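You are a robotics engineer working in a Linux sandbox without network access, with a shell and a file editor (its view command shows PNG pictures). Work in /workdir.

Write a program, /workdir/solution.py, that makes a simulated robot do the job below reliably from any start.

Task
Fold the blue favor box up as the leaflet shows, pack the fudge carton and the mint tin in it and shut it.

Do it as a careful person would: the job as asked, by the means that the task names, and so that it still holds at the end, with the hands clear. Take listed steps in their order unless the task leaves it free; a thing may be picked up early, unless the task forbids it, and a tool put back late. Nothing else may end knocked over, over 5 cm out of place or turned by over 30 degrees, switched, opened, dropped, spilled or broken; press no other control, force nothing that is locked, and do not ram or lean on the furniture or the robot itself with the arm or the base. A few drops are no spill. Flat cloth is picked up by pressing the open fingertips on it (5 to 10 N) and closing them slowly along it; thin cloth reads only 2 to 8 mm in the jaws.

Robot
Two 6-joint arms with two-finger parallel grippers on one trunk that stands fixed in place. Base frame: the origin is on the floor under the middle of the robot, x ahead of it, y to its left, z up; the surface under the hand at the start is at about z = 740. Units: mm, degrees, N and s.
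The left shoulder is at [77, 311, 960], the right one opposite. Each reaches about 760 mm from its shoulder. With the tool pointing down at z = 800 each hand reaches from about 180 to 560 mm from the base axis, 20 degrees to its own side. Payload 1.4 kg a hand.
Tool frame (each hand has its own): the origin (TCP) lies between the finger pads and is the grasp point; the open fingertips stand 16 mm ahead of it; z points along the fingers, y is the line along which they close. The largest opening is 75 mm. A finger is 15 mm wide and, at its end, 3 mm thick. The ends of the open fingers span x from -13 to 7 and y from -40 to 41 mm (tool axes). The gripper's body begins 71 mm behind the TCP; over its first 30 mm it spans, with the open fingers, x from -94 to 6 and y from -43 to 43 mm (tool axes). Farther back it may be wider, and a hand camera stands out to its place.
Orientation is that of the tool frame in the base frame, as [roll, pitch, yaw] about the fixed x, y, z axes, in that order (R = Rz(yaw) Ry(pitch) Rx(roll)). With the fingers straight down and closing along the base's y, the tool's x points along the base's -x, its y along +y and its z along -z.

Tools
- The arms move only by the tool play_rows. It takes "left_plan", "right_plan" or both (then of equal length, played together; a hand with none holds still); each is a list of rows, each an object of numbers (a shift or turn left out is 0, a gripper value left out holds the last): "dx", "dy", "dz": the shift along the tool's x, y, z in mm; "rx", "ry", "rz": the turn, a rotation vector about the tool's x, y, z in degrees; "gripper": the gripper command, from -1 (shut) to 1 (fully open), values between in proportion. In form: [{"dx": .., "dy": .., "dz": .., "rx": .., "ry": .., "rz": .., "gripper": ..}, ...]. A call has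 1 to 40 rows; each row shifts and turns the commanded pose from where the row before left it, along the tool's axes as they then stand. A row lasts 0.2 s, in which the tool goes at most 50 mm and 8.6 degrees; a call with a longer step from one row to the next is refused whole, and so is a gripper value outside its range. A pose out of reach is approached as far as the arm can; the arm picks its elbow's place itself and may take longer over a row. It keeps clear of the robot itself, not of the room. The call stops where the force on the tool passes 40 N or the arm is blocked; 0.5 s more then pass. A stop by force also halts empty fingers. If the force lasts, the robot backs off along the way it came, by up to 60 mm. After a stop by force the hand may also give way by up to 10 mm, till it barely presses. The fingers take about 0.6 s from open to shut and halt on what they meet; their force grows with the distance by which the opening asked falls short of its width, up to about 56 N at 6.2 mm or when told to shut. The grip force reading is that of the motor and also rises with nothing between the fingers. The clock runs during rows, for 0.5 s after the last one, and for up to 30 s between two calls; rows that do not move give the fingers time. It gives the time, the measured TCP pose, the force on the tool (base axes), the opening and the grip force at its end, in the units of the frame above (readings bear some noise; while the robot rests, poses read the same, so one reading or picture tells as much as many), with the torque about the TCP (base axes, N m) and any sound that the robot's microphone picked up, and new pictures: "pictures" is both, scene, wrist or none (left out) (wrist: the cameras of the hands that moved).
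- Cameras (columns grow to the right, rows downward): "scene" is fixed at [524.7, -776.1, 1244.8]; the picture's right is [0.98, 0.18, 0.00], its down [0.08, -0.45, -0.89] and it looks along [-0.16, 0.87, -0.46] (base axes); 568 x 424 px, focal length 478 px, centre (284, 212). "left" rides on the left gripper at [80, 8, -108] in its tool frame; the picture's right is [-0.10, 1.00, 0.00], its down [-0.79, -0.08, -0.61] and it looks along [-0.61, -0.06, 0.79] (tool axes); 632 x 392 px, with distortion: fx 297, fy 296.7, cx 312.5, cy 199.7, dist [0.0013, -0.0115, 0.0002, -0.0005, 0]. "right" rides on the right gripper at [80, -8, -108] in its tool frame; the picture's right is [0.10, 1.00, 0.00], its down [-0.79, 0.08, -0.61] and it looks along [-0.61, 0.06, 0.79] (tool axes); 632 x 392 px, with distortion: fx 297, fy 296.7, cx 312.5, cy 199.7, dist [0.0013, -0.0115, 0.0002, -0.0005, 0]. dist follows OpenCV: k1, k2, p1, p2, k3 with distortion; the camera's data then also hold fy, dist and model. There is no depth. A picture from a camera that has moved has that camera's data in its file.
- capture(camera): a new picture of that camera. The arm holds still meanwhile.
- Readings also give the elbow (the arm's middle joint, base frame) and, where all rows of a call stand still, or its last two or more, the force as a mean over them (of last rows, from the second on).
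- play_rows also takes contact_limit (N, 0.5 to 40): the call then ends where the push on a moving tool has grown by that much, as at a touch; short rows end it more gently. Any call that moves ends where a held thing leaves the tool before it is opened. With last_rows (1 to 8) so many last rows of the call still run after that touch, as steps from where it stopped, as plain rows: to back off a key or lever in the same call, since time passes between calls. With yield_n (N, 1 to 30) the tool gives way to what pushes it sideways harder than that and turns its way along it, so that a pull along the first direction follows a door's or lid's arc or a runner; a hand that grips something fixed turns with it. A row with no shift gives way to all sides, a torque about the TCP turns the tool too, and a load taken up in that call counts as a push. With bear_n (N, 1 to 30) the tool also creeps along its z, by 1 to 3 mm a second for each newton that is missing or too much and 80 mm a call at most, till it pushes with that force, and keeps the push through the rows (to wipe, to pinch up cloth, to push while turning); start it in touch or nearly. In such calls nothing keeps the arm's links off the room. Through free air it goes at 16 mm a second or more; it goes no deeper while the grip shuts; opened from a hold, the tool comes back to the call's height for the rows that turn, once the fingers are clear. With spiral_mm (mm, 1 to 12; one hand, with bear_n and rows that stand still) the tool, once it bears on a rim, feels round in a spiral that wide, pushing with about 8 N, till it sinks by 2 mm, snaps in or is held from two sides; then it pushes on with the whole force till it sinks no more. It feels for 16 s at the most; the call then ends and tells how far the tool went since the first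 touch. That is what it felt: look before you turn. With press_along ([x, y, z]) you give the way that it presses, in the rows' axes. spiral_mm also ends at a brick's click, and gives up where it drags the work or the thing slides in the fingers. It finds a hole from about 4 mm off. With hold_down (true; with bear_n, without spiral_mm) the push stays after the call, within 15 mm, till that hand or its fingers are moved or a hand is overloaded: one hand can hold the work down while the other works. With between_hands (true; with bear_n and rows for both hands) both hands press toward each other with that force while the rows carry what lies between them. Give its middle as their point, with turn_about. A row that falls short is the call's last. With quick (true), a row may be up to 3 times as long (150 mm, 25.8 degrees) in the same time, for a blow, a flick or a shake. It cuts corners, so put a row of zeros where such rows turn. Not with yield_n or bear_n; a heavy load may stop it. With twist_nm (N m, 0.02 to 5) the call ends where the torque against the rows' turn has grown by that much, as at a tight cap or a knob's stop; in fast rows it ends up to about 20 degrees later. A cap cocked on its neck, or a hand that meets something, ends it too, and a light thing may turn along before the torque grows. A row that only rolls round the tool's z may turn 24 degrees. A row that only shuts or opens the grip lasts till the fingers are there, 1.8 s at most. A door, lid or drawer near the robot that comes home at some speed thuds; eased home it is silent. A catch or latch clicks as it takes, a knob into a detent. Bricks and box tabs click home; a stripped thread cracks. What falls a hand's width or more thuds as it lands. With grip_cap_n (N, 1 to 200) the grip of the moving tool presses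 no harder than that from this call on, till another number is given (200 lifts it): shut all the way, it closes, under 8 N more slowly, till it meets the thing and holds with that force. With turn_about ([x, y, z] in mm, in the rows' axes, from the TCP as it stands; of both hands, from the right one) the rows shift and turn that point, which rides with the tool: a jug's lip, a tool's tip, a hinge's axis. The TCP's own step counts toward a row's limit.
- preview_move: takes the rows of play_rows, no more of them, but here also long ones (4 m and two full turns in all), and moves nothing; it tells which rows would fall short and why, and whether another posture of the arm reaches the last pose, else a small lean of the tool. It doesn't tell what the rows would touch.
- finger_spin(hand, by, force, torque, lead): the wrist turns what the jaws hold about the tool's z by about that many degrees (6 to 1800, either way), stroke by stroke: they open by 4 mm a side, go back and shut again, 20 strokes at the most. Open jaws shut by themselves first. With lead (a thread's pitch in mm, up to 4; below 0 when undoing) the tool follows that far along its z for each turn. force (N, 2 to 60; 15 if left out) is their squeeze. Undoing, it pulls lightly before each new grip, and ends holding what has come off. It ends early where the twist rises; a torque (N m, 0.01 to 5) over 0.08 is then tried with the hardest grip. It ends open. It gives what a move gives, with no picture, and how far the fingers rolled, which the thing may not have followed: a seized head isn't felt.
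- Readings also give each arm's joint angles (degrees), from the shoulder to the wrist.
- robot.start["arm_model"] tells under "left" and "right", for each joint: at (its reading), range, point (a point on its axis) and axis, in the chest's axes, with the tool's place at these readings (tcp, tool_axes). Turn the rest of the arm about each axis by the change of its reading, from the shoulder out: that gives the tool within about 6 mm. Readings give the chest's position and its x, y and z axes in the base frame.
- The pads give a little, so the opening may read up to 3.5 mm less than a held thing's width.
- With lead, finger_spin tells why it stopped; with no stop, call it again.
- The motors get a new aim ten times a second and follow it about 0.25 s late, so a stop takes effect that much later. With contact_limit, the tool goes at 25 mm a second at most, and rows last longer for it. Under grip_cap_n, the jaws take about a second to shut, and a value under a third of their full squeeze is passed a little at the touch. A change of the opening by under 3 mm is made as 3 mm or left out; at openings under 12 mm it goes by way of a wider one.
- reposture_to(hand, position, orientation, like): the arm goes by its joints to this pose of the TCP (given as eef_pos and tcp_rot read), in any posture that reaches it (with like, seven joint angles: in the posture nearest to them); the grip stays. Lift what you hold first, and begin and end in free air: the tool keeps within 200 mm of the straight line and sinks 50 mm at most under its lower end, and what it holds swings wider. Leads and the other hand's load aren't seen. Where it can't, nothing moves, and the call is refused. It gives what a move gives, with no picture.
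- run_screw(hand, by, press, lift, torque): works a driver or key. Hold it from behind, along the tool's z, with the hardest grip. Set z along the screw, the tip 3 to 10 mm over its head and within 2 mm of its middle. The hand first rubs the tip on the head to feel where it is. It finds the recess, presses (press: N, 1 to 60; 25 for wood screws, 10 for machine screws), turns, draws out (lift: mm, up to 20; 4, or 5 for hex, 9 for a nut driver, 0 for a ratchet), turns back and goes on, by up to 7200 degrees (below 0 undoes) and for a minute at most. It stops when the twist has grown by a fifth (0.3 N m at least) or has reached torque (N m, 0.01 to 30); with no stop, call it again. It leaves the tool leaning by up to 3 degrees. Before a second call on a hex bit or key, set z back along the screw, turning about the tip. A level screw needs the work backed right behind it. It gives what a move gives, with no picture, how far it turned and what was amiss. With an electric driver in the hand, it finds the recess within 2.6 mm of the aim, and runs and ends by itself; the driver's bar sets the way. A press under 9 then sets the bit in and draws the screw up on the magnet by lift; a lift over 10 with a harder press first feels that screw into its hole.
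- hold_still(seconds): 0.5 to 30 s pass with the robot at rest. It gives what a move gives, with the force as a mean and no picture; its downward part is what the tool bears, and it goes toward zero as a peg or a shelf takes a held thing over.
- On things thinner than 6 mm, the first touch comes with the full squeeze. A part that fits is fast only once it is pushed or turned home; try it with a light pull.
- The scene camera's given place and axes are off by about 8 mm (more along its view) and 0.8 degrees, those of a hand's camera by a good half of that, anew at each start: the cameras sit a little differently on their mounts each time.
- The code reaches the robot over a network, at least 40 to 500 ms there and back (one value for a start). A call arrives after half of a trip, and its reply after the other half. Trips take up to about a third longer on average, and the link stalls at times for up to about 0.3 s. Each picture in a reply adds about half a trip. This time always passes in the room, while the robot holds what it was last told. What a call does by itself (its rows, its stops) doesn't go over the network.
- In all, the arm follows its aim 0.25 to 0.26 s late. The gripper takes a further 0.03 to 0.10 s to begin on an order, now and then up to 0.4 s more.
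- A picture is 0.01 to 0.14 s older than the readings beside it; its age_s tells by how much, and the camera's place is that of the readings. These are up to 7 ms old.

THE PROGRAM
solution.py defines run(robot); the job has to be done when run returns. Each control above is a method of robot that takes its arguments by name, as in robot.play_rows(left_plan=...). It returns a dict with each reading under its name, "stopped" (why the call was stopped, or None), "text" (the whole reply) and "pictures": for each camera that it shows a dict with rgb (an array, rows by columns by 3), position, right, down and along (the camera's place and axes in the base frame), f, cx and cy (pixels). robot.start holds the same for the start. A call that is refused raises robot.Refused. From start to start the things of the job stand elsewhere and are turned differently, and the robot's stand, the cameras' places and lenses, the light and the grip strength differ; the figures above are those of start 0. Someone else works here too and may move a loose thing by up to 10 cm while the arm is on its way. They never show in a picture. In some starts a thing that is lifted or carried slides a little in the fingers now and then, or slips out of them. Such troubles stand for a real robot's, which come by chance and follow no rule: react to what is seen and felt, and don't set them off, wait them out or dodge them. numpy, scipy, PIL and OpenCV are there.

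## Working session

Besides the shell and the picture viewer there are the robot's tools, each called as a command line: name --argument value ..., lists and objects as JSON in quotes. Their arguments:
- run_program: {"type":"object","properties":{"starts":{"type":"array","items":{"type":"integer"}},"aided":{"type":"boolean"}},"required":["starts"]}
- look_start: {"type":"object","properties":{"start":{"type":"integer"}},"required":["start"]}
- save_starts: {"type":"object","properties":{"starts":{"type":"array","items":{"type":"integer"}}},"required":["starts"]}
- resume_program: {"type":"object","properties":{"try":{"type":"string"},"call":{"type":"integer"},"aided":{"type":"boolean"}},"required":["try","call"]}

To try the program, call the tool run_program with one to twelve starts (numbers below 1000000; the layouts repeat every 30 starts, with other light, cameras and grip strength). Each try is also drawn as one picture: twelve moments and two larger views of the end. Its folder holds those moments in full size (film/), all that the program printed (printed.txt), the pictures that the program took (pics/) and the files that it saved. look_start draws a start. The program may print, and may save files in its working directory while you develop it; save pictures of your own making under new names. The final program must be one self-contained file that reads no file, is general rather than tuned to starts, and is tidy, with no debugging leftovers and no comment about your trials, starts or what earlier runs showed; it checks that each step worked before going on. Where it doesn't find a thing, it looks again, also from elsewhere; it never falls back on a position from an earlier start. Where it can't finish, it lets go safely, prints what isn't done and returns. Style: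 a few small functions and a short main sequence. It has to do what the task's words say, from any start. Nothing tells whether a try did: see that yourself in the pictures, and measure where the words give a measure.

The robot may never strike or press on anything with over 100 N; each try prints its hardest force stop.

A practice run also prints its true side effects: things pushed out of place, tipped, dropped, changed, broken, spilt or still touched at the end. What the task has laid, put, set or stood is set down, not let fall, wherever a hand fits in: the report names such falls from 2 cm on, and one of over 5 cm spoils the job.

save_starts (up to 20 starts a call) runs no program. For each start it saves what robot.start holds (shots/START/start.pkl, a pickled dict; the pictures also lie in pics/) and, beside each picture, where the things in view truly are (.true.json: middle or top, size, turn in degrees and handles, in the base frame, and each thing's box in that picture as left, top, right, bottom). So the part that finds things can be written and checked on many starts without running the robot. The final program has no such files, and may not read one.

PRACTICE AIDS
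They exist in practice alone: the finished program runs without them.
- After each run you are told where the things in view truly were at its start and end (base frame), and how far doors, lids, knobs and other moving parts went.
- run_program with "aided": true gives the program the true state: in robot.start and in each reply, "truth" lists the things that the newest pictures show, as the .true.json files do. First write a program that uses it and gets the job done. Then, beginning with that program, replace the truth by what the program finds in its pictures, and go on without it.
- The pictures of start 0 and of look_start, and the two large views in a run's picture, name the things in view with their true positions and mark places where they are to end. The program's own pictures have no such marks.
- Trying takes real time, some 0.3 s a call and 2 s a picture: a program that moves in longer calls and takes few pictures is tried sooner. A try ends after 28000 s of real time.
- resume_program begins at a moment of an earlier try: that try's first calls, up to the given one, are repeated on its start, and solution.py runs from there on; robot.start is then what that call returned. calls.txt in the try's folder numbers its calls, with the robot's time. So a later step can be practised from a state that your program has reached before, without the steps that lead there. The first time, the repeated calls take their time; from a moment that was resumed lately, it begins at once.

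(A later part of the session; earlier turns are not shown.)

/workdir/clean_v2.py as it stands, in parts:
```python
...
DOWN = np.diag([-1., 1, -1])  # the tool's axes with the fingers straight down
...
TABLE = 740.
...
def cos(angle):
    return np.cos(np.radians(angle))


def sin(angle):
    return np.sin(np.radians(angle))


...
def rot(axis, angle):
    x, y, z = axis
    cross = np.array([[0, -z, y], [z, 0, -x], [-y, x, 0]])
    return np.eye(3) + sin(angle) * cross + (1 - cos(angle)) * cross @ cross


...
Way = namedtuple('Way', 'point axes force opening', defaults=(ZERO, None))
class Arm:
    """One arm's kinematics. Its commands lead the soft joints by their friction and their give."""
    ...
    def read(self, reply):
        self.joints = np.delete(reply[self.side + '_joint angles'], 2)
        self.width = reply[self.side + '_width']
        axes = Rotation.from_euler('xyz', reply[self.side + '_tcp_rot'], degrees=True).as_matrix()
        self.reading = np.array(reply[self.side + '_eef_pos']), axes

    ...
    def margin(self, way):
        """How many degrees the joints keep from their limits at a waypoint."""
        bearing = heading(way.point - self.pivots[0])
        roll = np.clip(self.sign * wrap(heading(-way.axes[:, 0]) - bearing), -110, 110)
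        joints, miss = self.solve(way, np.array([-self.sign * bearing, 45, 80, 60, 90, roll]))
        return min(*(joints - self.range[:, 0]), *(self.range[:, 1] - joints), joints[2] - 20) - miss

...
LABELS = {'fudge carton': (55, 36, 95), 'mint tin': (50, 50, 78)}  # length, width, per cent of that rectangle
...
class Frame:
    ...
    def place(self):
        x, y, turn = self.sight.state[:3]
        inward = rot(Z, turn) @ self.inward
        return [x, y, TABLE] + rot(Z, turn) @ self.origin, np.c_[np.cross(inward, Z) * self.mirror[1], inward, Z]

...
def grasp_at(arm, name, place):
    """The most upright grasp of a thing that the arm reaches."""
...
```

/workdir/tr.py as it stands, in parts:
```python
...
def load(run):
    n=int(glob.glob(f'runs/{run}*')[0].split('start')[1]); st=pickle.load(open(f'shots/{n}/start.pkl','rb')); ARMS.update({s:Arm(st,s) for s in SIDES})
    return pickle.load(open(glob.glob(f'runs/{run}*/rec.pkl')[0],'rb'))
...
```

View /workdir/runs/121_start200/film.png

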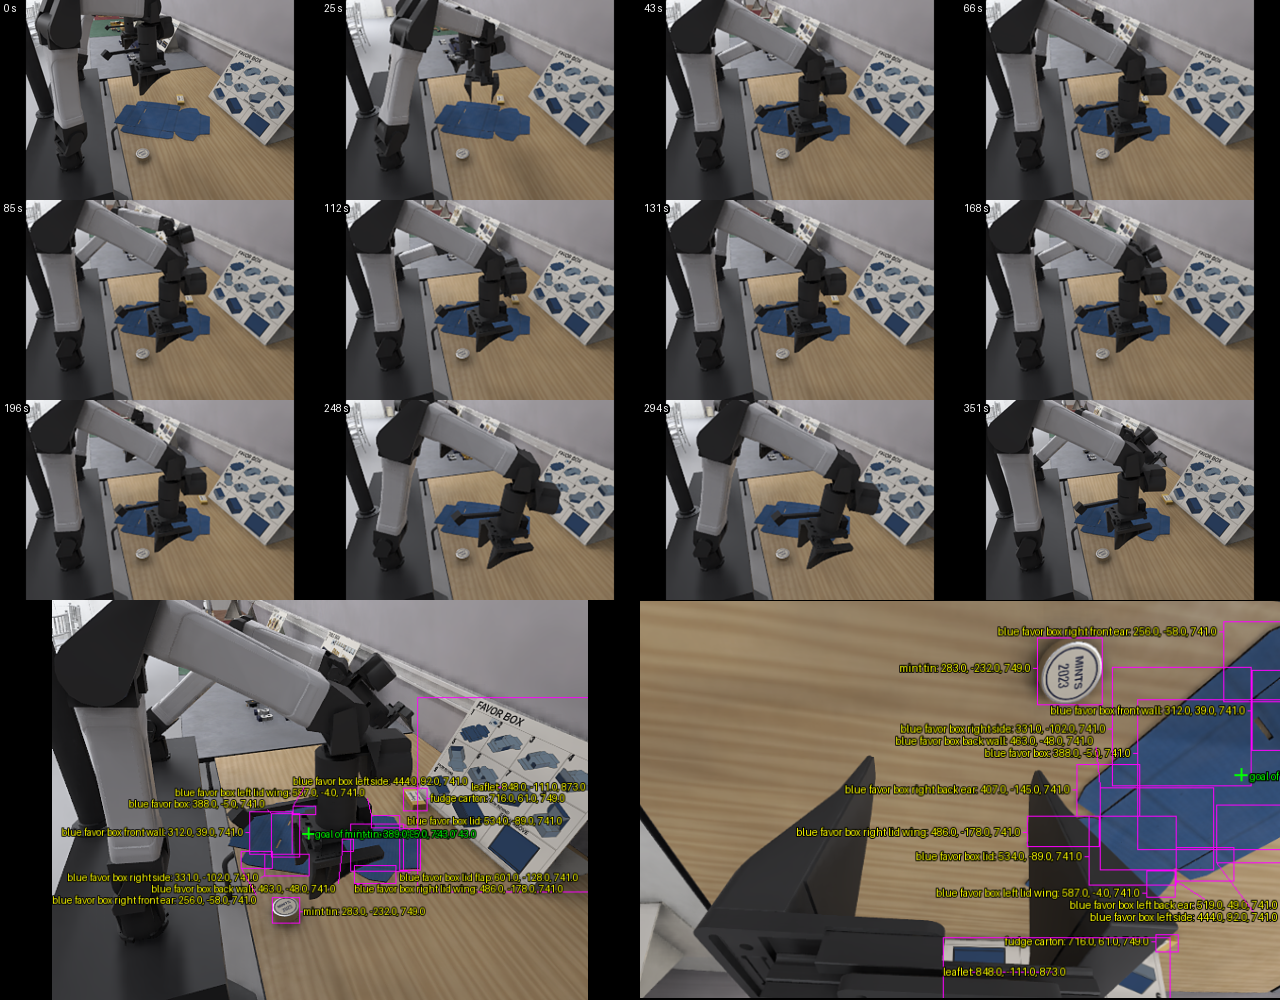

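```bash
cd /workdir && ls runs/121_start200 runs/121_start200/pics | head -80; head -60 runs/121_start200/calls.txt | cut -c1-220; cat dev.py; cat build.sh
```

```text
runs/121_start200:
calls.txt
film
film.png
pics
printed.txt
solution.py

runs/121_start200/pics:
000_left.json
000_left.png
000_right.json
000_right.png
000_scene.json
000_scene.png
005_left.json
005_left.png
005_right.json
005_right.png
007_left.json
007_left.png
007_right.json
007_right.png
010_left.json
010_left.png
010_right.json
010_right.png
013_left.json
013_left.png
013_right.json
013_right.png
016_left.json
016_left.png
016_right.json
016_right.png
018_left.json
018_left.png
018_right.json
018_right.png
023_left.json
023_left.png
037_left.json
037_left.png
037_right.json
037_right.png
040_left.json
040_left.png
040_right.json
040_right.png
044_left.json
044_left.png
059_left.json
059_left.png
059_right.json
059_right.png
061_left.json
061_left.png
061_right.json
061_right.png
066_left.json
066_left.png
080_left.json
080_left.png
080_right.json
080_right.png
082_left.json
082_left.png
082_right.json
082_right.png
086_left.json
086_left.png
100_left.json
100_left.png
100_right.json
100_right.png
102_left.json
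102_left.png
102_right.json
102_right.png
106_left.json
1 1.3 s play_rows
2 2.6 s play_rows
3 5.6 s play_rows
4 6.6 s play_rows
5 10.2 s play_rows
6 11.2 s play_rows
7 13.2 s play_rows
8 14.2 s play_rows
9 16.2 s play_rows
10 17.2 s play_rows
11 25.4 s play_rows
12 26.4 s play_rows
13 30.1 s play_rows
14 31.1 s play_rows
15 32.5 s play_rows
16 36.5 s play_rows
17 37.5 s play_rows
18 41.2 s play_rows
19 42.6 s play_rows
20 46.8 s play_rows
21 48.1 s play_rows
22 49.5 s play_rows
23 52.7 s play_rows
24 54.0 s play_rows
25 55.0 s reposture_to
26 56.0 s reposture_to
27 59.0 s play_rows
28 60.0 s play_rows
29 63.7 s play_rows
30 64.7 s play_rows
31 66.1 s play_rows
32 70.2 s play_rows
33 71.1 s play_rows
34 73.8 s play_rows
35 75.0 s play_rows
36 79.0 s play_rows
37 80.3 s play_rows
38 81.7 s play_rows
39 85.0 s play_rows
40 86.4 s play_rows
41 87.4 s reposture_to
42 88.4 s reposture_to
43 91.3 s play_rows
44 92.3 s play_rows
45 96.0 s play_rows
46 97.0 s play_rows
47 98.5 s play_rows
48 102.5 s play_rows
49 103.5 s play_rows
50 106.2 s play_rows
51 107.3 s play_rows
52 111.5 s play_rows
53 112.9 s play_rows
54 114.3 s play_rows
55 117.7 s play_rows
56 119.0 s play_rows
57 120.0 s reposture_to
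58 121.0 s reposture_to
59 124.0 s play_rows
60 124.9 s play_rows


# ======== dev hooks
import pickle, base64, sys, time, traceback
np.set_printoptions(precision=0, suppress=True, linewidth=200)
def log(*a): open('log.txt','a').write(' '.join(map(str,a))+'\n')
TRUTH={}; CALLS=[0]; REC=[]; NOW=[0]; PICS=[0]; STEP=[0]; VERB=0; STOP=None; RESUME=None; KEEP=0; TRIES=9
def short(n): return ''.join(w[0] for w in n.split()) if ' ' in n else n
def caller():
    fr=sys._getframe(2)
    while fr.f_code.co_name in('move','travel','hover','grip','withdraw','play','learn','wait','survey','_move','<listcomp>'): fr=fr.f_back
    return fr
_take=Rig.take
def take(self,reply):
    for a in self.arms: a.F=np.array(reply[a.side+'_ft_force'])
    CALLS[0]+=1; NOW[0]=reply['time']; PICS[0]+=bool(reply.get('pictures'))
    TRUTH.update({t['name'].replace('blue favor box','').strip() or 'box':t for t in reply.get('truth',[])})
    for k in reply['text'].splitlines():
        if 'heard' in k or 'out of reach' in k: log('   !',k[:150] if 'heard' in k else (k[:400],[(a.side,reply[a.side+'_joint angles'],a.command.round(1).tolist()) for a in self.arms]).__repr__().replace('),','),\n'))
    if reply['stopped']: log('   ! stop',reply['stopped'][:200])
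    return _take(self,reply)
Rig.take=take
def truepose():
    b=TRUTH.get('box'); return b and np.array([*b['centre'][:2],b['yaw']-90])
_learn=Rig.learn
def learn(self,views,moved,folded=(),least=.55):
    if KEEP: REC.append(dict(views=[(v.lens,v.arm.side,v.joints,v.mount) for v in views],moved=moved,folded=list(folded),state=self.sight.state.copy(),cov=self.sight.covariance.copy(),truth=dict(TRUTH),call=CALLS[0]))
    t0=time.process_time(); ok=_learn(self,views,moved,folded,least); s=self.sight; t=truepose(); txt=''
    if t is not None:
        d=s.state[:3]-t; d[2]=wrap(d[2]); txt=f'err {d} '
        txt+=' '.join(f'{short(n)}={s[n]:.0f}/{TRUTH[n]["now"]:.0f}' for n in NAMES if n in TRUTH and 'now' in TRUTH[n] and (n in folded or abs(s[n]-TRUTH[n]['now'])>4))
    else: txt=' '.join(f'{short(n)}={s[n]:.0f}' for n in folded)
    if VERB or not ok or folded or s.match<.62: log(f'  #{CALLS[0]} {caller().f_code.co_name}',"".join(v.arm.side[0] for v in views),'ok' if ok else 'FAIL',f'{s.match:.2f}',s.state[:3],txt,f'{time.process_time()-t0:.0f}s')
    return ok
Rig.learn=learn
_mv=Rig.move
def _move(self,paths,*a,**k):
    _mv(self,paths,*a,**k)
    if VERB>1:
        fr=caller(); f=fr.f_locals.get('frame'); name=fr.f_code.co_name
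        if VERB>2 or name in WATCH:
            log(f'    {CALLS[0]} {name}:{fr.f_lineno-fr.f_code.co_firstlineno}',*[f'{a.side[0]}{f.where(a) if f else a.pose()[0]} d{(a.pose()[0]-a.goal.point)@(f.place()[1] if f else np.eye(3))} w{a.width:.0f} F{a.F@(f.place()[1] if f else np.eye(3))}' for a in paths],
                *[f'{short(n)}={TRUTH[n]["now"]:.0f}' for n in SHOW if n in TRUTH and changed(n)],boxmove(f))
Rig.move=_move
BOX=[None]
def boxmove(f):
    t=truepose()
    if t is None or f is None: return ''
    t=np.r_[t,TRUTH['box']['centre'][2]]
    if BOX[0] is None: BOX[0]=t
    d=t-BOX[0]; d[2]=wrap(d[2])
    if np.abs(d).max()<1: return ''
    BOX[0]=t; return f'BOX{np.r_[np.r_[d[:2],d[3]]@f.place()[1],d[2]]}'
WATCH=(); SHOW=NAMES[1:]; LAST={}
def changed(n):
    v=TRUTH[n].get('now',0)
    if abs(v-LAST.get(n,0))<1.5: return False
    LAST[n]=v; return True
_attempt=attempt
class Done(BaseException): pass
def attempt(rig,what,step,tries=9):
    STEP[0]+=1
    if RESUME and STEP[0]<RESUME[0]: return True
    pickle.dump((STEP[0],CALLS[0],[a.__dict__ for a in rig.arms],rig.sight.state,rig.sight.covariance,TRUTH),open(f'mark_{STEP[0]}.pkl','wb'))
    if STOP and STEP[0]>STOP: raise Done
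    log(f'== {STEP[0]} {what} call {CALLS[0]} t {NOW[0]:.0f}')
    return _attempt(rig,what,step,min(tries,TRIES))
_recover=Rig.recover
def recover(self):
    e=sys.exc_info(); log(f'  TROUBLE #{CALLS[0]}',e[1],[f'{t.name}:{t.lineno}' for t in traceback.extract_tb(e[2])[1:]] if e[2] else 'gave up'); _recover(self)
Rig.recover=recover
_init=Rig.__init__
def init(self,robot):
    if not RESUME: return _init(self,robot)
    self.robot,self.sight,self.clicks,self.extra,self.places=robot,Sight(),0,Counter(),{}
    self.left,self.right=self.arms=[Arm.__new__(Arm),Arm.__new__(Arm)]
    for a,d in zip(self.arms,RESUME[2]): a.__dict__=d
    for a in self.arms: a.__dict__.setdefault('gains',np.array(GAINS[a.side]))
    self.sight.found=True; CALLS[0]=RESUME[1]; self.sight.state,self.sight.covariance=RESUME[3:5]; TRUTH.update(RESUME[5])
    if REPOSE is not None:
        for a in self.arms: a.read(robot.start); a.restart(); a.sent=a.reading
        for a in self.arms:
            p,ax=a.reading; self.take(robot.reposture_to(hand=a.side,position=p.tolist(),orientation=Rotation.from_matrix(ax).as_euler('xyz',degrees=True).tolist(),like=np.insert(a.joints,2,0).tolist())); a.restart(); a.sent=p,ax
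        for k,v in REPOSE.items():
            if k=='pose': self.sight.state[:3]=v
            else: self.sight[k]=v
REPOSE=None
Rig.__init__=init
Way.__reduce__=lambda s:(tuple,(tuple(s),))
_run=run
def run(robot):
    if RESUME:
        for d in RESUME[2]: d['goal']=Way(*d['goal'])
    try: _run(robot)
    except Done: pass
    finally:
        log('END call',CALLS[0],'t',NOW[0],'pics',PICS[0])
        if KEEP: pickle.dump(REC,open('rec.pkl','wb'))
SKIP=0
_over=overbend
def overbend(rig,frame,width,*a):
    global SKIP
    if not SKIP: return _over(rig,frame,width,*a)
    SKIP-=1; rig.wait(3); rig.move({rig_w:[frame([0,-50,25],lean(10)),frame([0,-width,90],lean(20))] for rig_w in [frame.worker]})

GOFF=0
_grasp=grasp_at
def grasp_at(arm,name,place):
    w=_grasp(arm,name,place); return w._replace(point=w.point+GOFF*w.axes[:,0])
_find=View.find
def find(self,name,height=TABLE+19):
    r=_find(self,name,height); t=TRUTH.get(name)
    if t and (r[0] or height!=TABLE+19): log(f'  #{CALLS[0]} find',name,self.arm.side[0],r[0],np.array(r[1:]),'err',np.array(r[1:3])-t['centre'][:2],f'z {height-t["centre"][2]-9:.0f}','off',(np.r_[r[1:3],0]-(self.tcp+self.tool@TIP)*[1,1,0])@self.tool[:,:2] if height!=TABLE+19 else '')
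    return r
View.find=find
#!/bin/bash
# build.sh 'python settings' [run step [as step]]
cd /workdir; cat src/*.py dev.py > solution.py; echo "$1" >> solution.py
if [ -n "$2" ]; then f=$(ls runs/$2*/mark_$3.pkl); echo "RESUME=list(pickle.loads(base64.b64decode('$(base64 -w0 $f)'))); RESUME[0]=${4:-$3}" >> solution.py
python3 - <<PY
import pickle
exec(open('tr.py').read().split("if __name__")[0])
m=pickle.load(open('$f','rb')); print('resume','$(dirname $f)',m[1])
if 'gains' not in m[2][0]:
    st=pickle.load(open('shots/%s/start.pkl'%'$(dirname $f)'.split('start')[1],'rb')); open('solution.py','a').write('GAINS=%r\n'%{s:Arm(st,s).gains.tolist() for s in SIDES})
else: open('solution.py','a').write("GAINS=dict(left=0,right=0)\n")
PY
fi
python3 -c "exec(open('solution.py').read())"
```

```bash
cd /workdir && python3 - <<'E'
from PIL import Image
import glob
fs=['runs/121_start200/pics/%s_left.png'%n for n in ('023','044','066','086')]
ims=[Image.open(f) for f in fs]
W,H=ims[0].size
o=Image.new('RGB',(2*W,2*H))
for i,im in enumerate(ims): o.paste(im,((i%2)*W,(i//2)*H))
o.save('/tmp/m.png')
E
./build.sh "VERB=3; STOP=3; TRIES=3"
```

```text
(no output)
```

View /tmp/m.png

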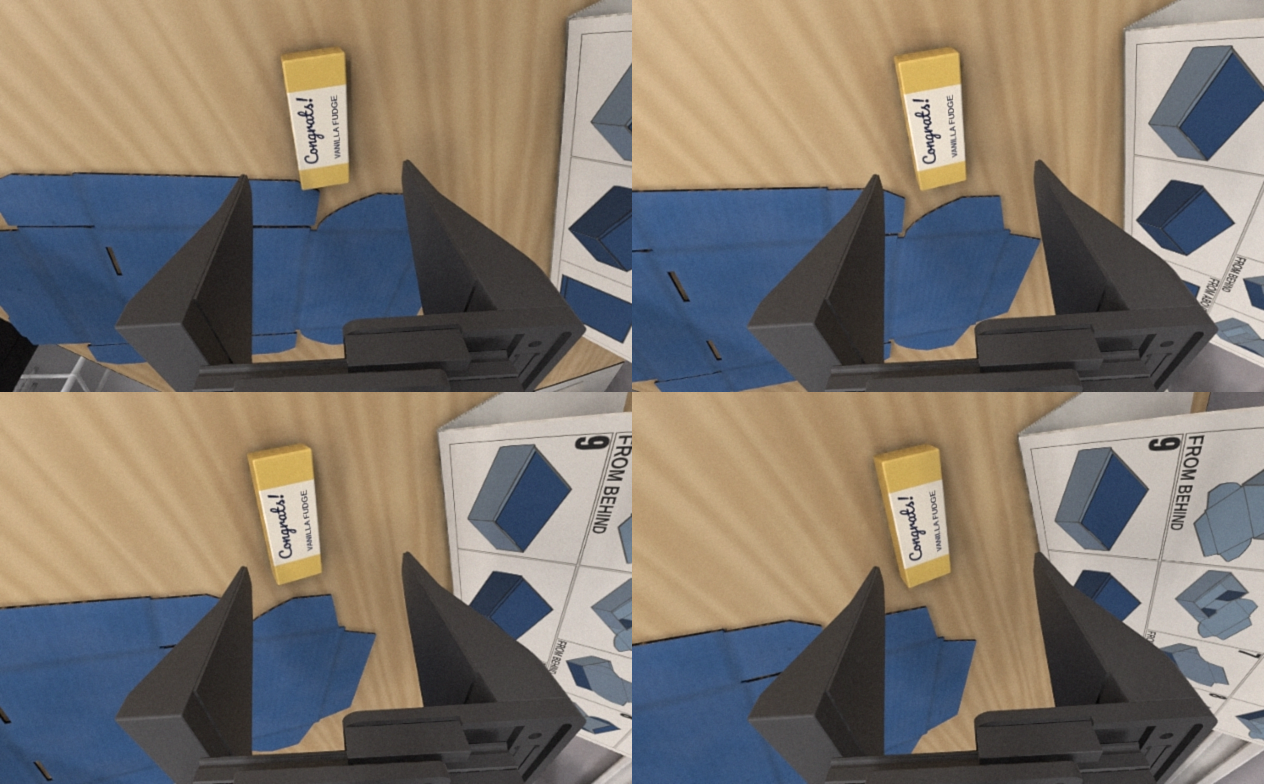

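run_program --starts '[200]' --aided true

```text
start 200: the program ran to its end; ended at 117 s after 56 calls; force stops 0; side effects: none; picture: runs/122_start200/film.png
truly, at the start (base frame, mm): blue favor box middle [388.0, -5.0, 741.0], turned -120.0 degrees; fudge carton middle [573.0, 102.0, 749.0], turned 73.0 degrees; blue favor box inside top [389.0, -5.0, 743.0], turned -120.0 degrees; mint tin middle [283.0, -232.0, 749.0], turned 17.0 degrees; blue favor box right side middle [331.0, -102.0, 741.0], turned to -0.0 degrees (shut 90.0, open 0.0); blue favor box right front ear middle [256.0, -58.0, 741.0], turned to -0.0 degrees (shut 90.0, open 0.0); blue favor box right back ear middle [407.0, -145.0, 741.0], turned to 0.0 degrees (shut 90.0, open 0.0); blue favor box right lid wing middle [486.0, -178.0, 741.0], turned to 0.0 degrees (shut 90.0, open 0.0); blue favor box front wall middle [312.0, 39.0, 741.0], turned to -0.0 degrees (shut 90.0, open 0.0); blue favor box back wall middle [463.0, -48.0, 741.0], turned to -0.0 degrees (shut 90.0, open 0.0); blue favor box wall top middle [287.0, 54.0, 741.0], turned to -0.0 degrees (shut 90.0, open 0.0); blue favor box inner wall middle [263.0, 68.0, 741.0], turned to -0.0 degrees (shut 90.0, open 0.0); blue favor box lid middle [534.0, -89.0, 741.0], turned to -0.0 degrees (shut 90.0, open 0.0); blue favor box left side middle [444.0, 92.0, 741.0], turned to -0.0 degrees (shut 90.0, open 0.0); three-shaped numeral middle [449.0, 844.0, 748.0], turned -83.0 degrees; blue favor box lid flap middle [601.0, -128.0, 741.0], turned to 0.0 degrees (shut 90.0, open 0.0)
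truly, at the end (base frame, mm): blue favor box middle [388.0, -5.0, 741.0], turned -120.0 degrees; fudge carton middle [331.0, 416.0, 749.0], turned 180.0 degrees; blue favor box inside top [389.0, -5.0, 743.0], turned -120.0 degrees; mint tin middle [333.0, -413.0, 749.0], turned 1.0 degrees; blue favor box right back ear middle [407.0, -145.0, 741.0], turned to 0.0 degrees (shut 90.0, open 0.0); blue favor box left front ear middle [368.0, 136.0, 741.0], turned to -0.0 degrees (shut 90.0, open 0.0); blue favor box right lid wing middle [486.0, -178.0, 741.0], turned to 0.0 degrees (shut 90.0, open 0.0); blue favor box right side middle [331.0, -102.0, 741.0], turned to -0.0 degrees (shut 90.0, open 0.0); blue favor box left side middle [444.0, 92.0, 741.0], turned to -0.0 degrees (shut 90.0, open 0.0); blue favor box inner wall middle [263.0, 68.0, 741.0], turned to -0.0 degrees (shut 90.0, open 0.0); blue favor box right front ear middle [256.0, -58.0, 741.0], turned to -0.0 degrees (shut 90.0, open 0.0); blue favor box wall top middle [287.0, 54.0, 741.0], turned to -0.0 degrees (shut 90.0, open 0.0); blue favor box front wall middle [312.0, 39.0, 741.0], turned to -0.0 degrees (shut 90.0, open 0.0); blue favor box back wall middle [463.0, -48.0, 741.0], turned to -0.0 degrees (shut 90.0, open 0.0); blue favor box lid middle [534.0, -89.0, 741.0], turned to -0.0 degrees (shut 90.0, open 0.0); blue favor box lid flap middle [601.0, -128.0, 741.0], turned to 0.0 degrees (shut 90.0, open 0.0)
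truly, parts that move: blue favor box right side turns from 90 (shut) to 0 (open) degrees: -0 at the start, -0 to -0 on the way, -0 at the end; blue favor box right front ear turns from 90 (shut) to 0 (open) degrees: -0 at the start, -0 to -0 on the way, -0 at the end; blue favor box right back ear turns from 90 (shut) to 0 (open) degrees: 0 at the start, 0 to 0 on the way, 0 at the end; blue favor box right lid wing turns from 90 (shut) to 0 (open) degrees: 0 at the start, 0 to 0 on the way, 0 at the end; blue favor box front wall turns from 90 (shut) to 0 (open) degrees: -0 at the start, -0 to -0 on the way, -0 at the end; blue favor box back wall turns from 90 (shut) to 0 (open) degrees: -0 at the start, -0 to -0 on the way, -0 at the end; blue favor box wall top turns from 90 (shut) to 0 (open) degrees: -0 at the start, -0 to -0 on the way, -0 at the end; blue favor box inner wall turns from 90 (shut) to 0 (open) degrees: -0 at the start, -0 to -0 on the way, -0 at the end
```

```bash
cd /workdir && cat runs/122_start200/log.txt | sed -E 's/\.( +|\])/\1/g; s/\[ +/[/g; s/  +/ /g' | cut -c1-200; head -30 runs/122_start200/calls.txt | tr '\n' ';'; ls runs/122_start200/pics | tr '\n' ' '
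```

```text
== 1 find the blank call 0 t 0
 3 overlook:4 l[381 148 916] d[-4 -2 -4] w75 F[-6 3 -2] r[386 -150 915] d[1 0 -5] w75 F[-6 -3 -1] 
 5 overlook:4 l[329 342 899] d[-1 2 -1] w75 F[-0 0 2] r[328 -341 898] d[-2 -1 -2] w75 F[2 0 2] 
 7 overlook:4 l[431 328 897] d[1 -2 -3] w75 F[-6 0 -1] r[430 -331 896] d[0 -1 -4] w75 F[-7 0 -1] 
 9 overlook:4 l[458 187 885] d[-2 -3 -5] w75 F[-0 1 2] r[461 -187 888] d[1 3 -2] w75 F[1 -1 2] 
 #10 calibrate r ok 0.94 [402 -6 146] err [14 -1 -4] 2s
 #10 calibrate r ok 0.88 [397 -8 149] err [9 -3 -1] 0s
 #10 calibrate l ok 0.92 [394 -7 149] err [6 -2 -1] 0s
 #10 calibrate r ok 0.89 [393 -7 149] err [5 -2 -1] 0s
 #10 calibrate l ok 0.79 [391 -5 150] err [3 -0 -0] 0s
 #10 calibrate l ok 0.90 [391 -6 150] err [3 -1 -0] 0s
 #10 calibrate l ok 0.86 [391 -6 150] err [3 -1 -0] 0s
 #10 calibrate r ok 0.86 [390 -6 150] err [2 -1 -0] 0s
== 2 set the fudge carton aside call 10 t 17
 11 overlook:4 l[383 149 916] d[-2 -1 -4] w75 F[-6 4 -3] r[383 -151 920] d[-2 -1 0] w75 F[0 -1 -3] 
 #12 find fudge carton l 14 [572 103 73] err [-1 1] z 1 off 
 #12 find fudge carton r 9 [577 106 72] err [4 4] z 1 off 
 13 overlook:4 l[329 343 898] d[-1 3 -2] w75 F[-1 0 1] r[328 -340 899] d[-2 -0 -1] w75 F[-0 1 2] 
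 15 make_room:2 r[297 -332 893] d[-3 -2 3] w75 F[4 -2 1] 
 16 pick:5 l[570 101 809] d[-2 -2 -8] w75 F[-9 5 0] 
 #17 find fudge carton l 14 [576 100 73] err [3 -2] z 1 off 
 19 pick:12 l[575 101 742] d[-1 1 -6] w58 F[-8 4 2] 
 21 carry_thing:2 l[573 99 762] d[-3 -1 -4] w38 F[-0 1 -3] 
 22 carry_thing:2 l[331 417 761] d[1 2 -1] w38 F[5 1 -4] 
 #23 find fudge carton l 0 [0 0 0] err [-332 -420] z -0 off [334 -414]
 25 set_down:7 l[329 417 752] d[-1 2 0] w38 F[-0 -0 3] 
 26 set_down:8 l[330 415 745] d[-0 0 1] w38 F[-0 -0 7] 
 28 set_down:10 l[332 416 849] d[2 1 -1] w49 F[-0 1 -3] 
 29 overlook:4 l[383 148 917] d[-2 -2 -3] w49 F[-6 3 -2] r[382 -150 916] d[-3 -0 -4] w75 F[-6 -3 -2] 
 31 overlook:4 l[332 340 899] d[2 -0 -1] w49 F[-0 -0 1] r[328 -341 899] d[-2 -1 -1] w75 F[-0 0 2] 
 #32 find fudge carton l 11 [330 417 180] err [-2 1] z 1 off 
== 3 set the mint tin aside call 32 t 71
 33 overlook:4 l[383 150 917] d[-2 0 -3] w49 F[-5 2 -2] r[387 -148 916] d[2 2 -4] w75 F[-6 -3 -1] 
 35 overlook:4 l[334 339 902] d[4 -1 2] w49 F[0 0 1] r[329 -341 899] d[-1 -1 -1] w75 F[-0 0 1] 
 #36 find mint tin r 10 [282 -233 180] err [-0 -1] z 1 off 
 37 overlook:4 l[333 339 901] d[3 -1 1] w49 F[0 -0 2] r[328 -340 899] d[-2 -0 -1] w75 F[0 0 1] 
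 39 make_room:2 l[295 332 896] d[-5 2 6] w49 F[3 0 2] 
 40 pick:5 r[283 -230 813] d[0 3 -1] w75 F[5 0 -1] 
 #41 find mint tin r 9 [282 -232 180] err [-0 0] z 1 off 
 43 pick:12 r[278 -232 743] d[-4 -0 -1] w72 F[1 1 1] 
 45 carry_thing:2 r[283 -232 762] d[0 0 0] w49 F[-1 -1 -3] 
 46 carry_thing:2 r[327 -416 760] d[-3 -1 -2] w49 F[-4 2 1] 
 #47 find mint tin r 1 [322 -417 115] err [-7 -5] z 1 off [3 -1]
 49 set_down:7 r[329 -417 752] d[-1 -2 0] w49 F[1 -0 -3] 
 50 set_down:8 r[330 -416 744] d[0 -1 0] w49 F[1 0 8] 
 52 set_down:10 r[330 -415 849] d[-0 -0 -1] w61 F[-0 1 -4] 
 53 overlook:4 l[383 148 917] d[-2 -2 -3] w49 F[-4 3 -2] r[382 -151 917] d[-3 -1 -3] w61 F[-6 -3 -2] 
 55 overlook:4 l[334 339 901] d[4 -1 1] w49 F[-1 1 1] r[330 -339 901] d[-0 1 1] w61 F[1 0 2] 
 #56 find mint tin r 13 [333 -414 90] err [0 -1] z 1 off 
END call 56 t 116.8 pics 17
1 1.3 s play_rows;2 2.6 s play_rows;3 5.6 s play_rows;4 6.6 s play_rows;5 10.2 s play_rows;6 11.2 s play_rows;7 13.2 s play_rows;8 14.2 s play_rows;9 16.2 s play_rows;10 17.2 s play_rows;11 25.5 s play_rows;12 26.5 s play_rows;13 30.3 s play_rows;14 31.3 s play_rows;15 32.7 s play_rows;16 36.8 s play_rows;17 37.7 s play_rows;18 41.5 s play_rows;19 42.7 s play_rows;20 45.3 s play_rows;21 46.4 s play_rows;22 51.2 s play_rows;23 52.1 s play_rows;24 54.0 s play_rows;25 55.2 s play_rows;26 56.5 s play_rows;27 59.4 s play_rows;28 62.0 s play_rows;29 65.0 s play_rows;30 65.9 s play_rows;000_left.json 000_left.png 000_right.json 000_right.png 000_scene.json 000_scene.png 005_left.json 005_left.png 005_right.json 005_right.png 007_left.json 007_left.png 007_right.json 007_right.png 010_left.json 010_left.png 010_right.json 010_right.png 013_left.json 013_left.png 013_right.json 013_right.png 016_left.json 016_left.png 016_right.json 016_right.png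 018_left.json 018_left.png 018_right.json 018_right.png 023_left.json 023_left.png 031_left.json 031_left.png 040_left.json 040_left.png 040_right.json 040_right.png 043_left.json 043_left.png 043_right.json 043_right.png 045_left.json 045_left.png 045_right.json 045_right.png 048_left.json 048_left.png 048_right.json 048_right.png 051_left.json 051_left.png 051_right.json 051_right.png 054_right.json 054_right.png 062_right.json 062_right.png 071_left.json 071_left.png 071_right.json 071_right.png 074_left.json 074_left.png 074_right.json 074_right.png 
```

```bash
cd /workdir && cat tr.py | head -30; ls shots | tr '\n' ' '; python3 - <<'E'
import pickle,glob,json,numpy as np
exec(open('clean_v2.py').read())
st=pickle.load(open(sorted(glob.glob('shots/*/start.pkl'))[0],'rb'))
arm=Arm(st,'left'); print(arm.pivots[0], arm.range)
for r in range(440,740,20):
    out=[]
    for up,m in ((0,5),(0,2),(25,3),(70,5)):
        p=arm.pivots[0][:2]+r*np.array([cos(-20),sin(-20)]); outward=np.array([cos(-20),sin(-20),0])
        for lean in range(0,61,1):
            axes=rot(np.cross(outward,Z),lean)@rot(Z,60)@DOWN
            if arm.margin(Way(np.r_[p,TABLE+9+up],axes))>m: break
        out.append(lean)
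    print(r,out)
E
```

```text
import pickle,json,glob,time,sys,re,types
exec(''.join(open(f).read() for f in sorted(glob.glob('src/[a-d]*.py'))))
np.set_printoptions(precision=1,suppress=True,linewidth=200)
ST=pickle.load(open('shots/0/start.pkl','rb')); ARMS={s:Arm(ST,s) for s in SIDES}
def load(run):
    n=int(glob.glob(f'runs/{run}*')[0].split('start')[1]); st=pickle.load(open(f'shots/{n}/start.pkl','rb')); ARMS.update({s:Arm(st,s) for s in SIDES})
    return pickle.load(open(glob.glob(f'runs/{run}*/rec.pkl')[0],'rb'))
def setup(e):
    S=Sight(); S.state,S.covariance=e['state'].copy(),e['cov'].copy(); V=[]
    for lens,side,j,m in e['views']:
        v=View(lens,ARMS[side]); v.joints,v.mount=j,m; V.append(v)
    return S,V
def truestate(S,e):
    x=S.state.copy()
    for i,n in enumerate(NAMES):
        if n in e['truth'] and 'now' in e['truth'][n]: x[3+i]=e['truth'][n]['now']
    return x
def draw(S,state,v,reach=4,sc=1.1):
    pl=S.arrange(state,[v]); r,p,o,off=v.edges(CARD.rims,pl,reach)
    im=cv2.resize(v.lens['rgb'][...,::-1].copy(),None,fx=sc,fy=sc,interpolation=cv2.INTER_CUBIC)
    for q,f in zip(p,off): cv2.circle(im,tuple(((q+.5)*sc).astype(int)),2,(0,0,255) if np.isnan(f) else (0,255,0) if abs(f)<1.5 else (0,255,255),-1)
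    return im
def show(run,calls):
    rows=[]
    for e in load(run):
        if e['call'] in calls:
            S,V=setup(e); S.state=truestate(S,e); S.observe(V,e['moved']); x=truestate(S,e); rows+=[draw(S,x,v) for v in V]
    rows+=[rows[0]*0]*(len(rows)%2); cv2.imwrite('v/a.png',np.vstack([np.hstack(rows[k:k+2]) for k in range(0,len(rows),2)]))
if __name__=='__main__': show(sys.argv[1],eval(sys.argv[2]))
0 1 10 11 12 13 14 15 16 17 18 19 2 20 21 22 23 24 25 26 27 28 29 3 4 5 6 7 8 9 [ 59.9 300.  919. ] [[-148.  173.]
 [ -88.  118.]
 [   2.  175.]
 [ -88.   88.]
 [   2.  178.]
 [-118.  118.]]
440 [0, 0, 0, 0]
460 [0, 0, 0, 0]
480 [0, 0, 0, 0]
500 [0, 0, 0, 0]
520 [0, 0, 0, 2]
540 [4, 4, 5, 7]
560 [9, 9, 9, 11]
580 [13, 13, 14, 16]
600 [18, 18, 18, 20]
620 [22, 22, 23, 24]
640 [27, 27, 27, 29]
660 [32, 32, 32, 34]
680 [37, 37, 37, 39]
700 [43, 43, 43, 44]
720 [50, 49, 49, 50]
```

```bash
cd /workdir && python3 - <<'E'
import pickle,glob,json,numpy as np
exec(open('clean_v2.py').read())
seen={}
for d in sorted(glob.glob('shots/*'),key=lambda d:int(d.split('/')[1])):
    n=int(d.split('/')[1])
    if n%30 in seen: continue
    T={}
    for f in glob.glob(d+'/pics/*.true.json'):
        j=json.load(open(f)); 
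        for t in (j if isinstance(j,list) else j.get('things',j.get('truth',[]))): T[t['name']]=t
    st=pickle.load(open(d+'/start.pkl','rb'))
    row=[]
    for name in LABELS:
        if name not in T: row.append('?'); continue
        c=T[name]['centre']; place=np.array([c[0],c[1],T[name]['yaw']])
        arm=Arm(st,'left' if c[1]>0 else 'right')
        try:
            w=grasp_at(arm,name,place)
            row.append(f"{place.round()} r{np.hypot(*(place[:2]-arm.pivots[0][:2])):.0f} lean {np.degrees(np.arccos(-w.axes[2,2])):.0f} cross {np.degrees(np.arcsin(abs(w.axes[2,1]))):.0f}")
        except Failed: row.append('unreach')
    seen[n%30]=1; print(n,*row,sep=' | ')
print(T['fudge carton'],T['mint tin'])
E
```

```text
0 | [ 449.  230. -125.] r395 lean 0 cross 0 | [ 407. -253. -165.] r350 lean 0 cross 0
1 | [498. 347. 131.] r441 lean 0 cross 0 | [ 530. -217.  -54.] r477 lean 0 cross 0
2 | [298. 129. 153.] r293 lean 0 cross 0 | [ 475. -373.  -26.] r421 lean 0 cross 0
3 | [491. 451. 168.] r457 lean 0 cross 0 | [ 437. -222.  112.] r385 lean 0 cross 0
4 | [ 336.  266. -107.] r278 lean 0 cross 0 | [ 498. -258.  154.] r440 lean 0 cross 0
5 | [ 478.  235. -137.] r423 lean 0 cross 0 | [ 273. -281.    9.] r214 lean 0 cross 0
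6 | [496. 172. -12.] r454 lean 0 cross 0 | [ 470. -261.  165.] r412 lean 0 cross 0
7 | [454. 192. -73.] r409 lean 0 cross 0 | [ 511. -424.  154.] r468 lean 0 cross 0
8 | [426. 290. 166.] r366 lean 0 cross 0 | [ 396. -403. -176.] r352 lean 0 cross 0
9 | [ 595.  251. -165.] r537 lean 16 cross 5 | [ 402. -112.   85.] r390 lean 0 cross 0
10 | [485. 168. -30.] r445 lean 0 cross 0 | [ 293. -345.  -20.] r237 lean 0 cross 0
11 | [482. 146. -35.] r449 lean 0 cross 0 | [ 303. -339.   91.] r246 lean 0 cross 0
12 | [ 300.  165. -170.] r275 lean 0 cross 0 | [ 465. -220. -120.] r413 lean 0 cross 0
13 | [484. 260.  25.] r426 lean 0 cross 0 | [ 432. -319.  113.] r372 lean 0 cross 0
14 | [467. 298. 135.] r407 lean 0 cross 0 | [ 435. -275.   44.] r376 lean 0 cross 0
15 | [456. 378. 118.] r404 lean 0 cross 0 | [ 474. -160.  130.] r437 lean 0 cross 0
16 | [431. 257.  -7.] r373 lean 0 cross 0 | [ 370. -269.  -18.] r312 lean 0 cross 0
17 | [532. 336.  10.] r474 lean 0 cross 0 | [ 281. -230.   20.] r232 lean 0 cross 0
18 | [430. 136. -81.] r405 lean 0 cross 0 | [ 350. -424.  179.] r315 lean 0 cross 0
19 | [ 405.  365. -106.] r351 lean 0 cross 0 | [ 509. -180. -142.] r465 lean 0 cross 0
20 | [573. 102.  73.] r550 lean 8 cross 8 | [ 283. -232.   17.] r233 lean 0 cross 0
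21 | [462. 191.  29.] r416 lean 0 cross 0 | [ 380. -440.  -63.] r349 lean 0 cross 0
22 | [442. 228. 127.] r389 lean 0 cross 0 | [ 460. -410.   97.] r415 lean 0 cross 0
23 | [ 422.  177. -165.] r382 lean 0 cross 0 | [ 344. -394.  -97.] r299 lean 0 cross 0
24 | [453. 126. 150.] r430 lean 0 cross 0 | [ 429. -415.   37.] r386 lean 0 cross 0
25 | [ 383.  246. -106.] r327 lean 0 cross 0 | [ 549. -161.  174.] r508 lean 8 cross 0
26 | [521. 154. -57.] r484 lean 0 cross 0 | [ 454. -521.    0.] r452 lean 0 cross 0
27 | [382. 238.  67.] r328 lean 0 cross 0 | [ 406. -452.  121.] r378 lean 0 cross 0
28 | [284. 235.  10.] r233 lean 0 cross 0 | [ 287. -307.    6.] r227 lean 0 cross 0
29 | [553. 345. 145.] r495 lean 4 cross 3 | [ 524.  -52. -172.] r526 lean 12 cross 0
{'name': 'fudge carton', 'centre': [553.0, 345.0, 749.0], 'size': [90.0, 36.0, 18.0], 'yaw': 145.0, 'tilt': 0, 'foot_top_z': [740.0, 758.0]} {'name': 'mint tin', 'centre': [524.0, -52.0, 749.0], 'size': [50.0, 50.0, 18.0], 'yaw': -172.0, 'tilt': 0, 'foot_top_z': [740.0, 758.0], 'box': [-7, 241, 30, 265]}
```

```bash
cd /workdir && cat > solution.py <<'E'
def run(robot):
    s=robot.start
    for k in ('left_eef_pos','left_tcp_rot','left_width','left_ft_force','left_joint angles'): print(k,s[k])
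    robot.capture(camera='left')
    for g in (0.4,0.2,0.05,-0.1,-0.4):
        r=robot.play_rows(left_plan=[{'gripper':g},{'dx':0.}],pictures='wrist',grip_cap_n=22)
        print(g,r['left_width'],r['left_eef_pos'],[ (t['centre'],t['yaw'],t['tilt']) for t in r.get('truth',[]) if t['name']=='fudge carton'])
E
```

```text
(no output)
```

resume_program --try "runs/121_start200" --call 19 --aided true

```text
start 200: the program ran to its end; ended at 51 s after 6 calls; force stops 0; side effects: fv fudge is still touched; picture: runs/123_start200/film.png
truly, at the start (base frame, mm): blue favor box middle [388.0, -5.0, 741.0], turned -120.0 degrees; fudge carton middle [573.0, 102.0, 749.0], turned 73.0 degrees; blue favor box inside top [389.0, -5.0, 743.0], turned -120.0 degrees; mint tin middle [283.0, -232.0, 749.0], turned 17.0 degrees; blue favor box right side middle [331.0, -102.0, 741.0], turned to -0.0 degrees (shut 90.0, open 0.0); blue favor box right front ear middle [256.0, -58.0, 741.0], turned to -0.0 degrees (shut 90.0, open 0.0); blue favor box right back ear middle [407.0, -145.0, 741.0], turned to 0.0 degrees (shut 90.0, open 0.0); blue favor box right lid wing middle [486.0, -178.0, 741.0], turned to 0.0 degrees (shut 90.0, open 0.0); blue favor box front wall middle [312.0, 39.0, 741.0], turned to -0.0 degrees (shut 90.0, open 0.0); blue favor box back wall middle [463.0, -48.0, 741.0], turned to -0.0 degrees (shut 90.0, open 0.0); blue favor box wall top middle [287.0, 54.0, 741.0], turned to -0.0 degrees (shut 90.0, open 0.0); blue favor box inner wall middle [263.0, 68.0, 741.0], turned to -0.0 degrees (shut 90.0, open 0.0); blue favor box lid middle [534.0, -89.0, 741.0], turned to -0.0 degrees (shut 90.0, open 0.0); blue favor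 box left side middle [444.0, 92.0, 741.0], turned to -0.0 degrees (shut 90.0, open 0.0); three-shaped numeral middle [449.0, 844.0, 748.0], turned -83.0 degrees; blue favor box lid flap middle [601.0, -128.0, 741.0], turned to 0.0 degrees (shut 90.0, open 0.0)
truly, at the end (base frame, mm): blue favor box middle [388.0, -5.0, 741.0], turned -120.0 degrees; fudge carton middle [582.0, 99.0, 749.0], turned 72.0 degrees; blue favor box inside top [389.0, -5.0, 743.0], turned -120.0 degrees; mint tin middle [283.0, -232.0, 749.0], turned 17.0 degrees; blue favor box left back ear middle [519.0, 49.0, 741.0], turned to 0.0 degrees (shut 90.0, open 0.0); blue favor box left lid wing middle [587.0, -4.0, 741.0], turned to 0.0 degrees (shut 90.0, open 0.0); blue favor box left side middle [444.0, 92.0, 741.0], turned to -0.0 degrees (shut 90.0, open 0.0); blue favor box back wall middle [463.0, -48.0, 741.0], turned to -0.0 degrees (shut 90.0, open 0.0); blue favor box lid middle [534.0, -89.0, 741.0], turned to -0.0 degrees (shut 90.0, open 0.0); blue favor box left front ear middle [368.0, 136.0, 741.0], turned to -0.0 degrees (shut 90.0, open 0.0); blue favor box lid flap middle [601.0, -128.0, 741.0], turned to 0.0 degrees (shut 90.0, open 0.0); blue favor box right back ear middle [407.0, -145.0, 741.0], turned to 0.0 degrees (shut 90.0, open 0.0); blue favor box front wall middle [312.0, 39.0, 741.0], turned to -0.0 degrees (shut 90.0, open 0.0); blue favor box right side middle [331.0, -102.0, 741.0], turned to -0.0 degrees (shut 90.0, open 0.0); blue favor box right lid wing middle [486.0, -178.0, 741.0], turned to 0.0 degrees (shut 90.0, open 0.0); blue favor box wall top middle [287.0, 54.0, 741.0], turned to -0.0 degrees (shut 90.0, open 0.0)
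truly, parts that move: blue favor box right side turns from 90 (shut) to 0 (open) degrees: -0 at the start, -0 to -0 on the way, -0 at the end; blue favor box right front ear turns from 90 (shut) to 0 (open) degrees: -0 at the start, -0 to -0 on the way, -0 at the end; blue favor box right back ear turns from 90 (shut) to 0 (open) degrees: 0 at the start, 0 to 0 on the way, 0 at the end; blue favor box right lid wing turns from 90 (shut) to 0 (open) degrees: 0 at the start, 0 to 0 on the way, 0 at the end; blue favor box front wall turns from 90 (shut) to 0 (open) degrees: -0 at the start, -0 to -0 on the way, -0 at the end; blue favor box back wall turns from 90 (shut) to 0 (open) degrees: -0 at the start, -0 to -0 on the way, -0 at the end; blue favor box wall top turns from 90 (shut) to 0 (open) degrees: -0 at the start, -0 to -0 on the way, -0 at the end; blue favor box inner wall turns from 90 (shut) to 0 (open) degrees: -0 at the start, -0 to -0 on the way, -0 at the end
left_eef_pos [575.5, 101.5, 772.5]
left_tcp_rot [167.6, -0.2, 71.3]
left_width 58.0
left_ft_force [5.3, -2.4, -2.2]
left_joint angles [26.1, 65.6, 0.0, 52.5, 49.7, 91.8, -82.8]
0.4 52.1 [574.3, 102.0, 772.4] [([573.0, 102.0, 749.0], 73.0, 0)]
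0.2 45.3 [574.4, 101.9, 772.8] [([573.0, 102.0, 749.0], 73.0, 0)]
0.05 39.4 [574.3, 101.7, 773.3] [([574.0, 102.0, 749.0], 72.0, 0)]
-0.1 33.8 [574.3, 101.6, 773.6] [([577.0, 101.0, 749.0], 72.0, 0)]
-0.4 22.9 [574.1, 101.9, 774.0] [([582.0, 99.0, 749.0], 72.0, 0)]
```

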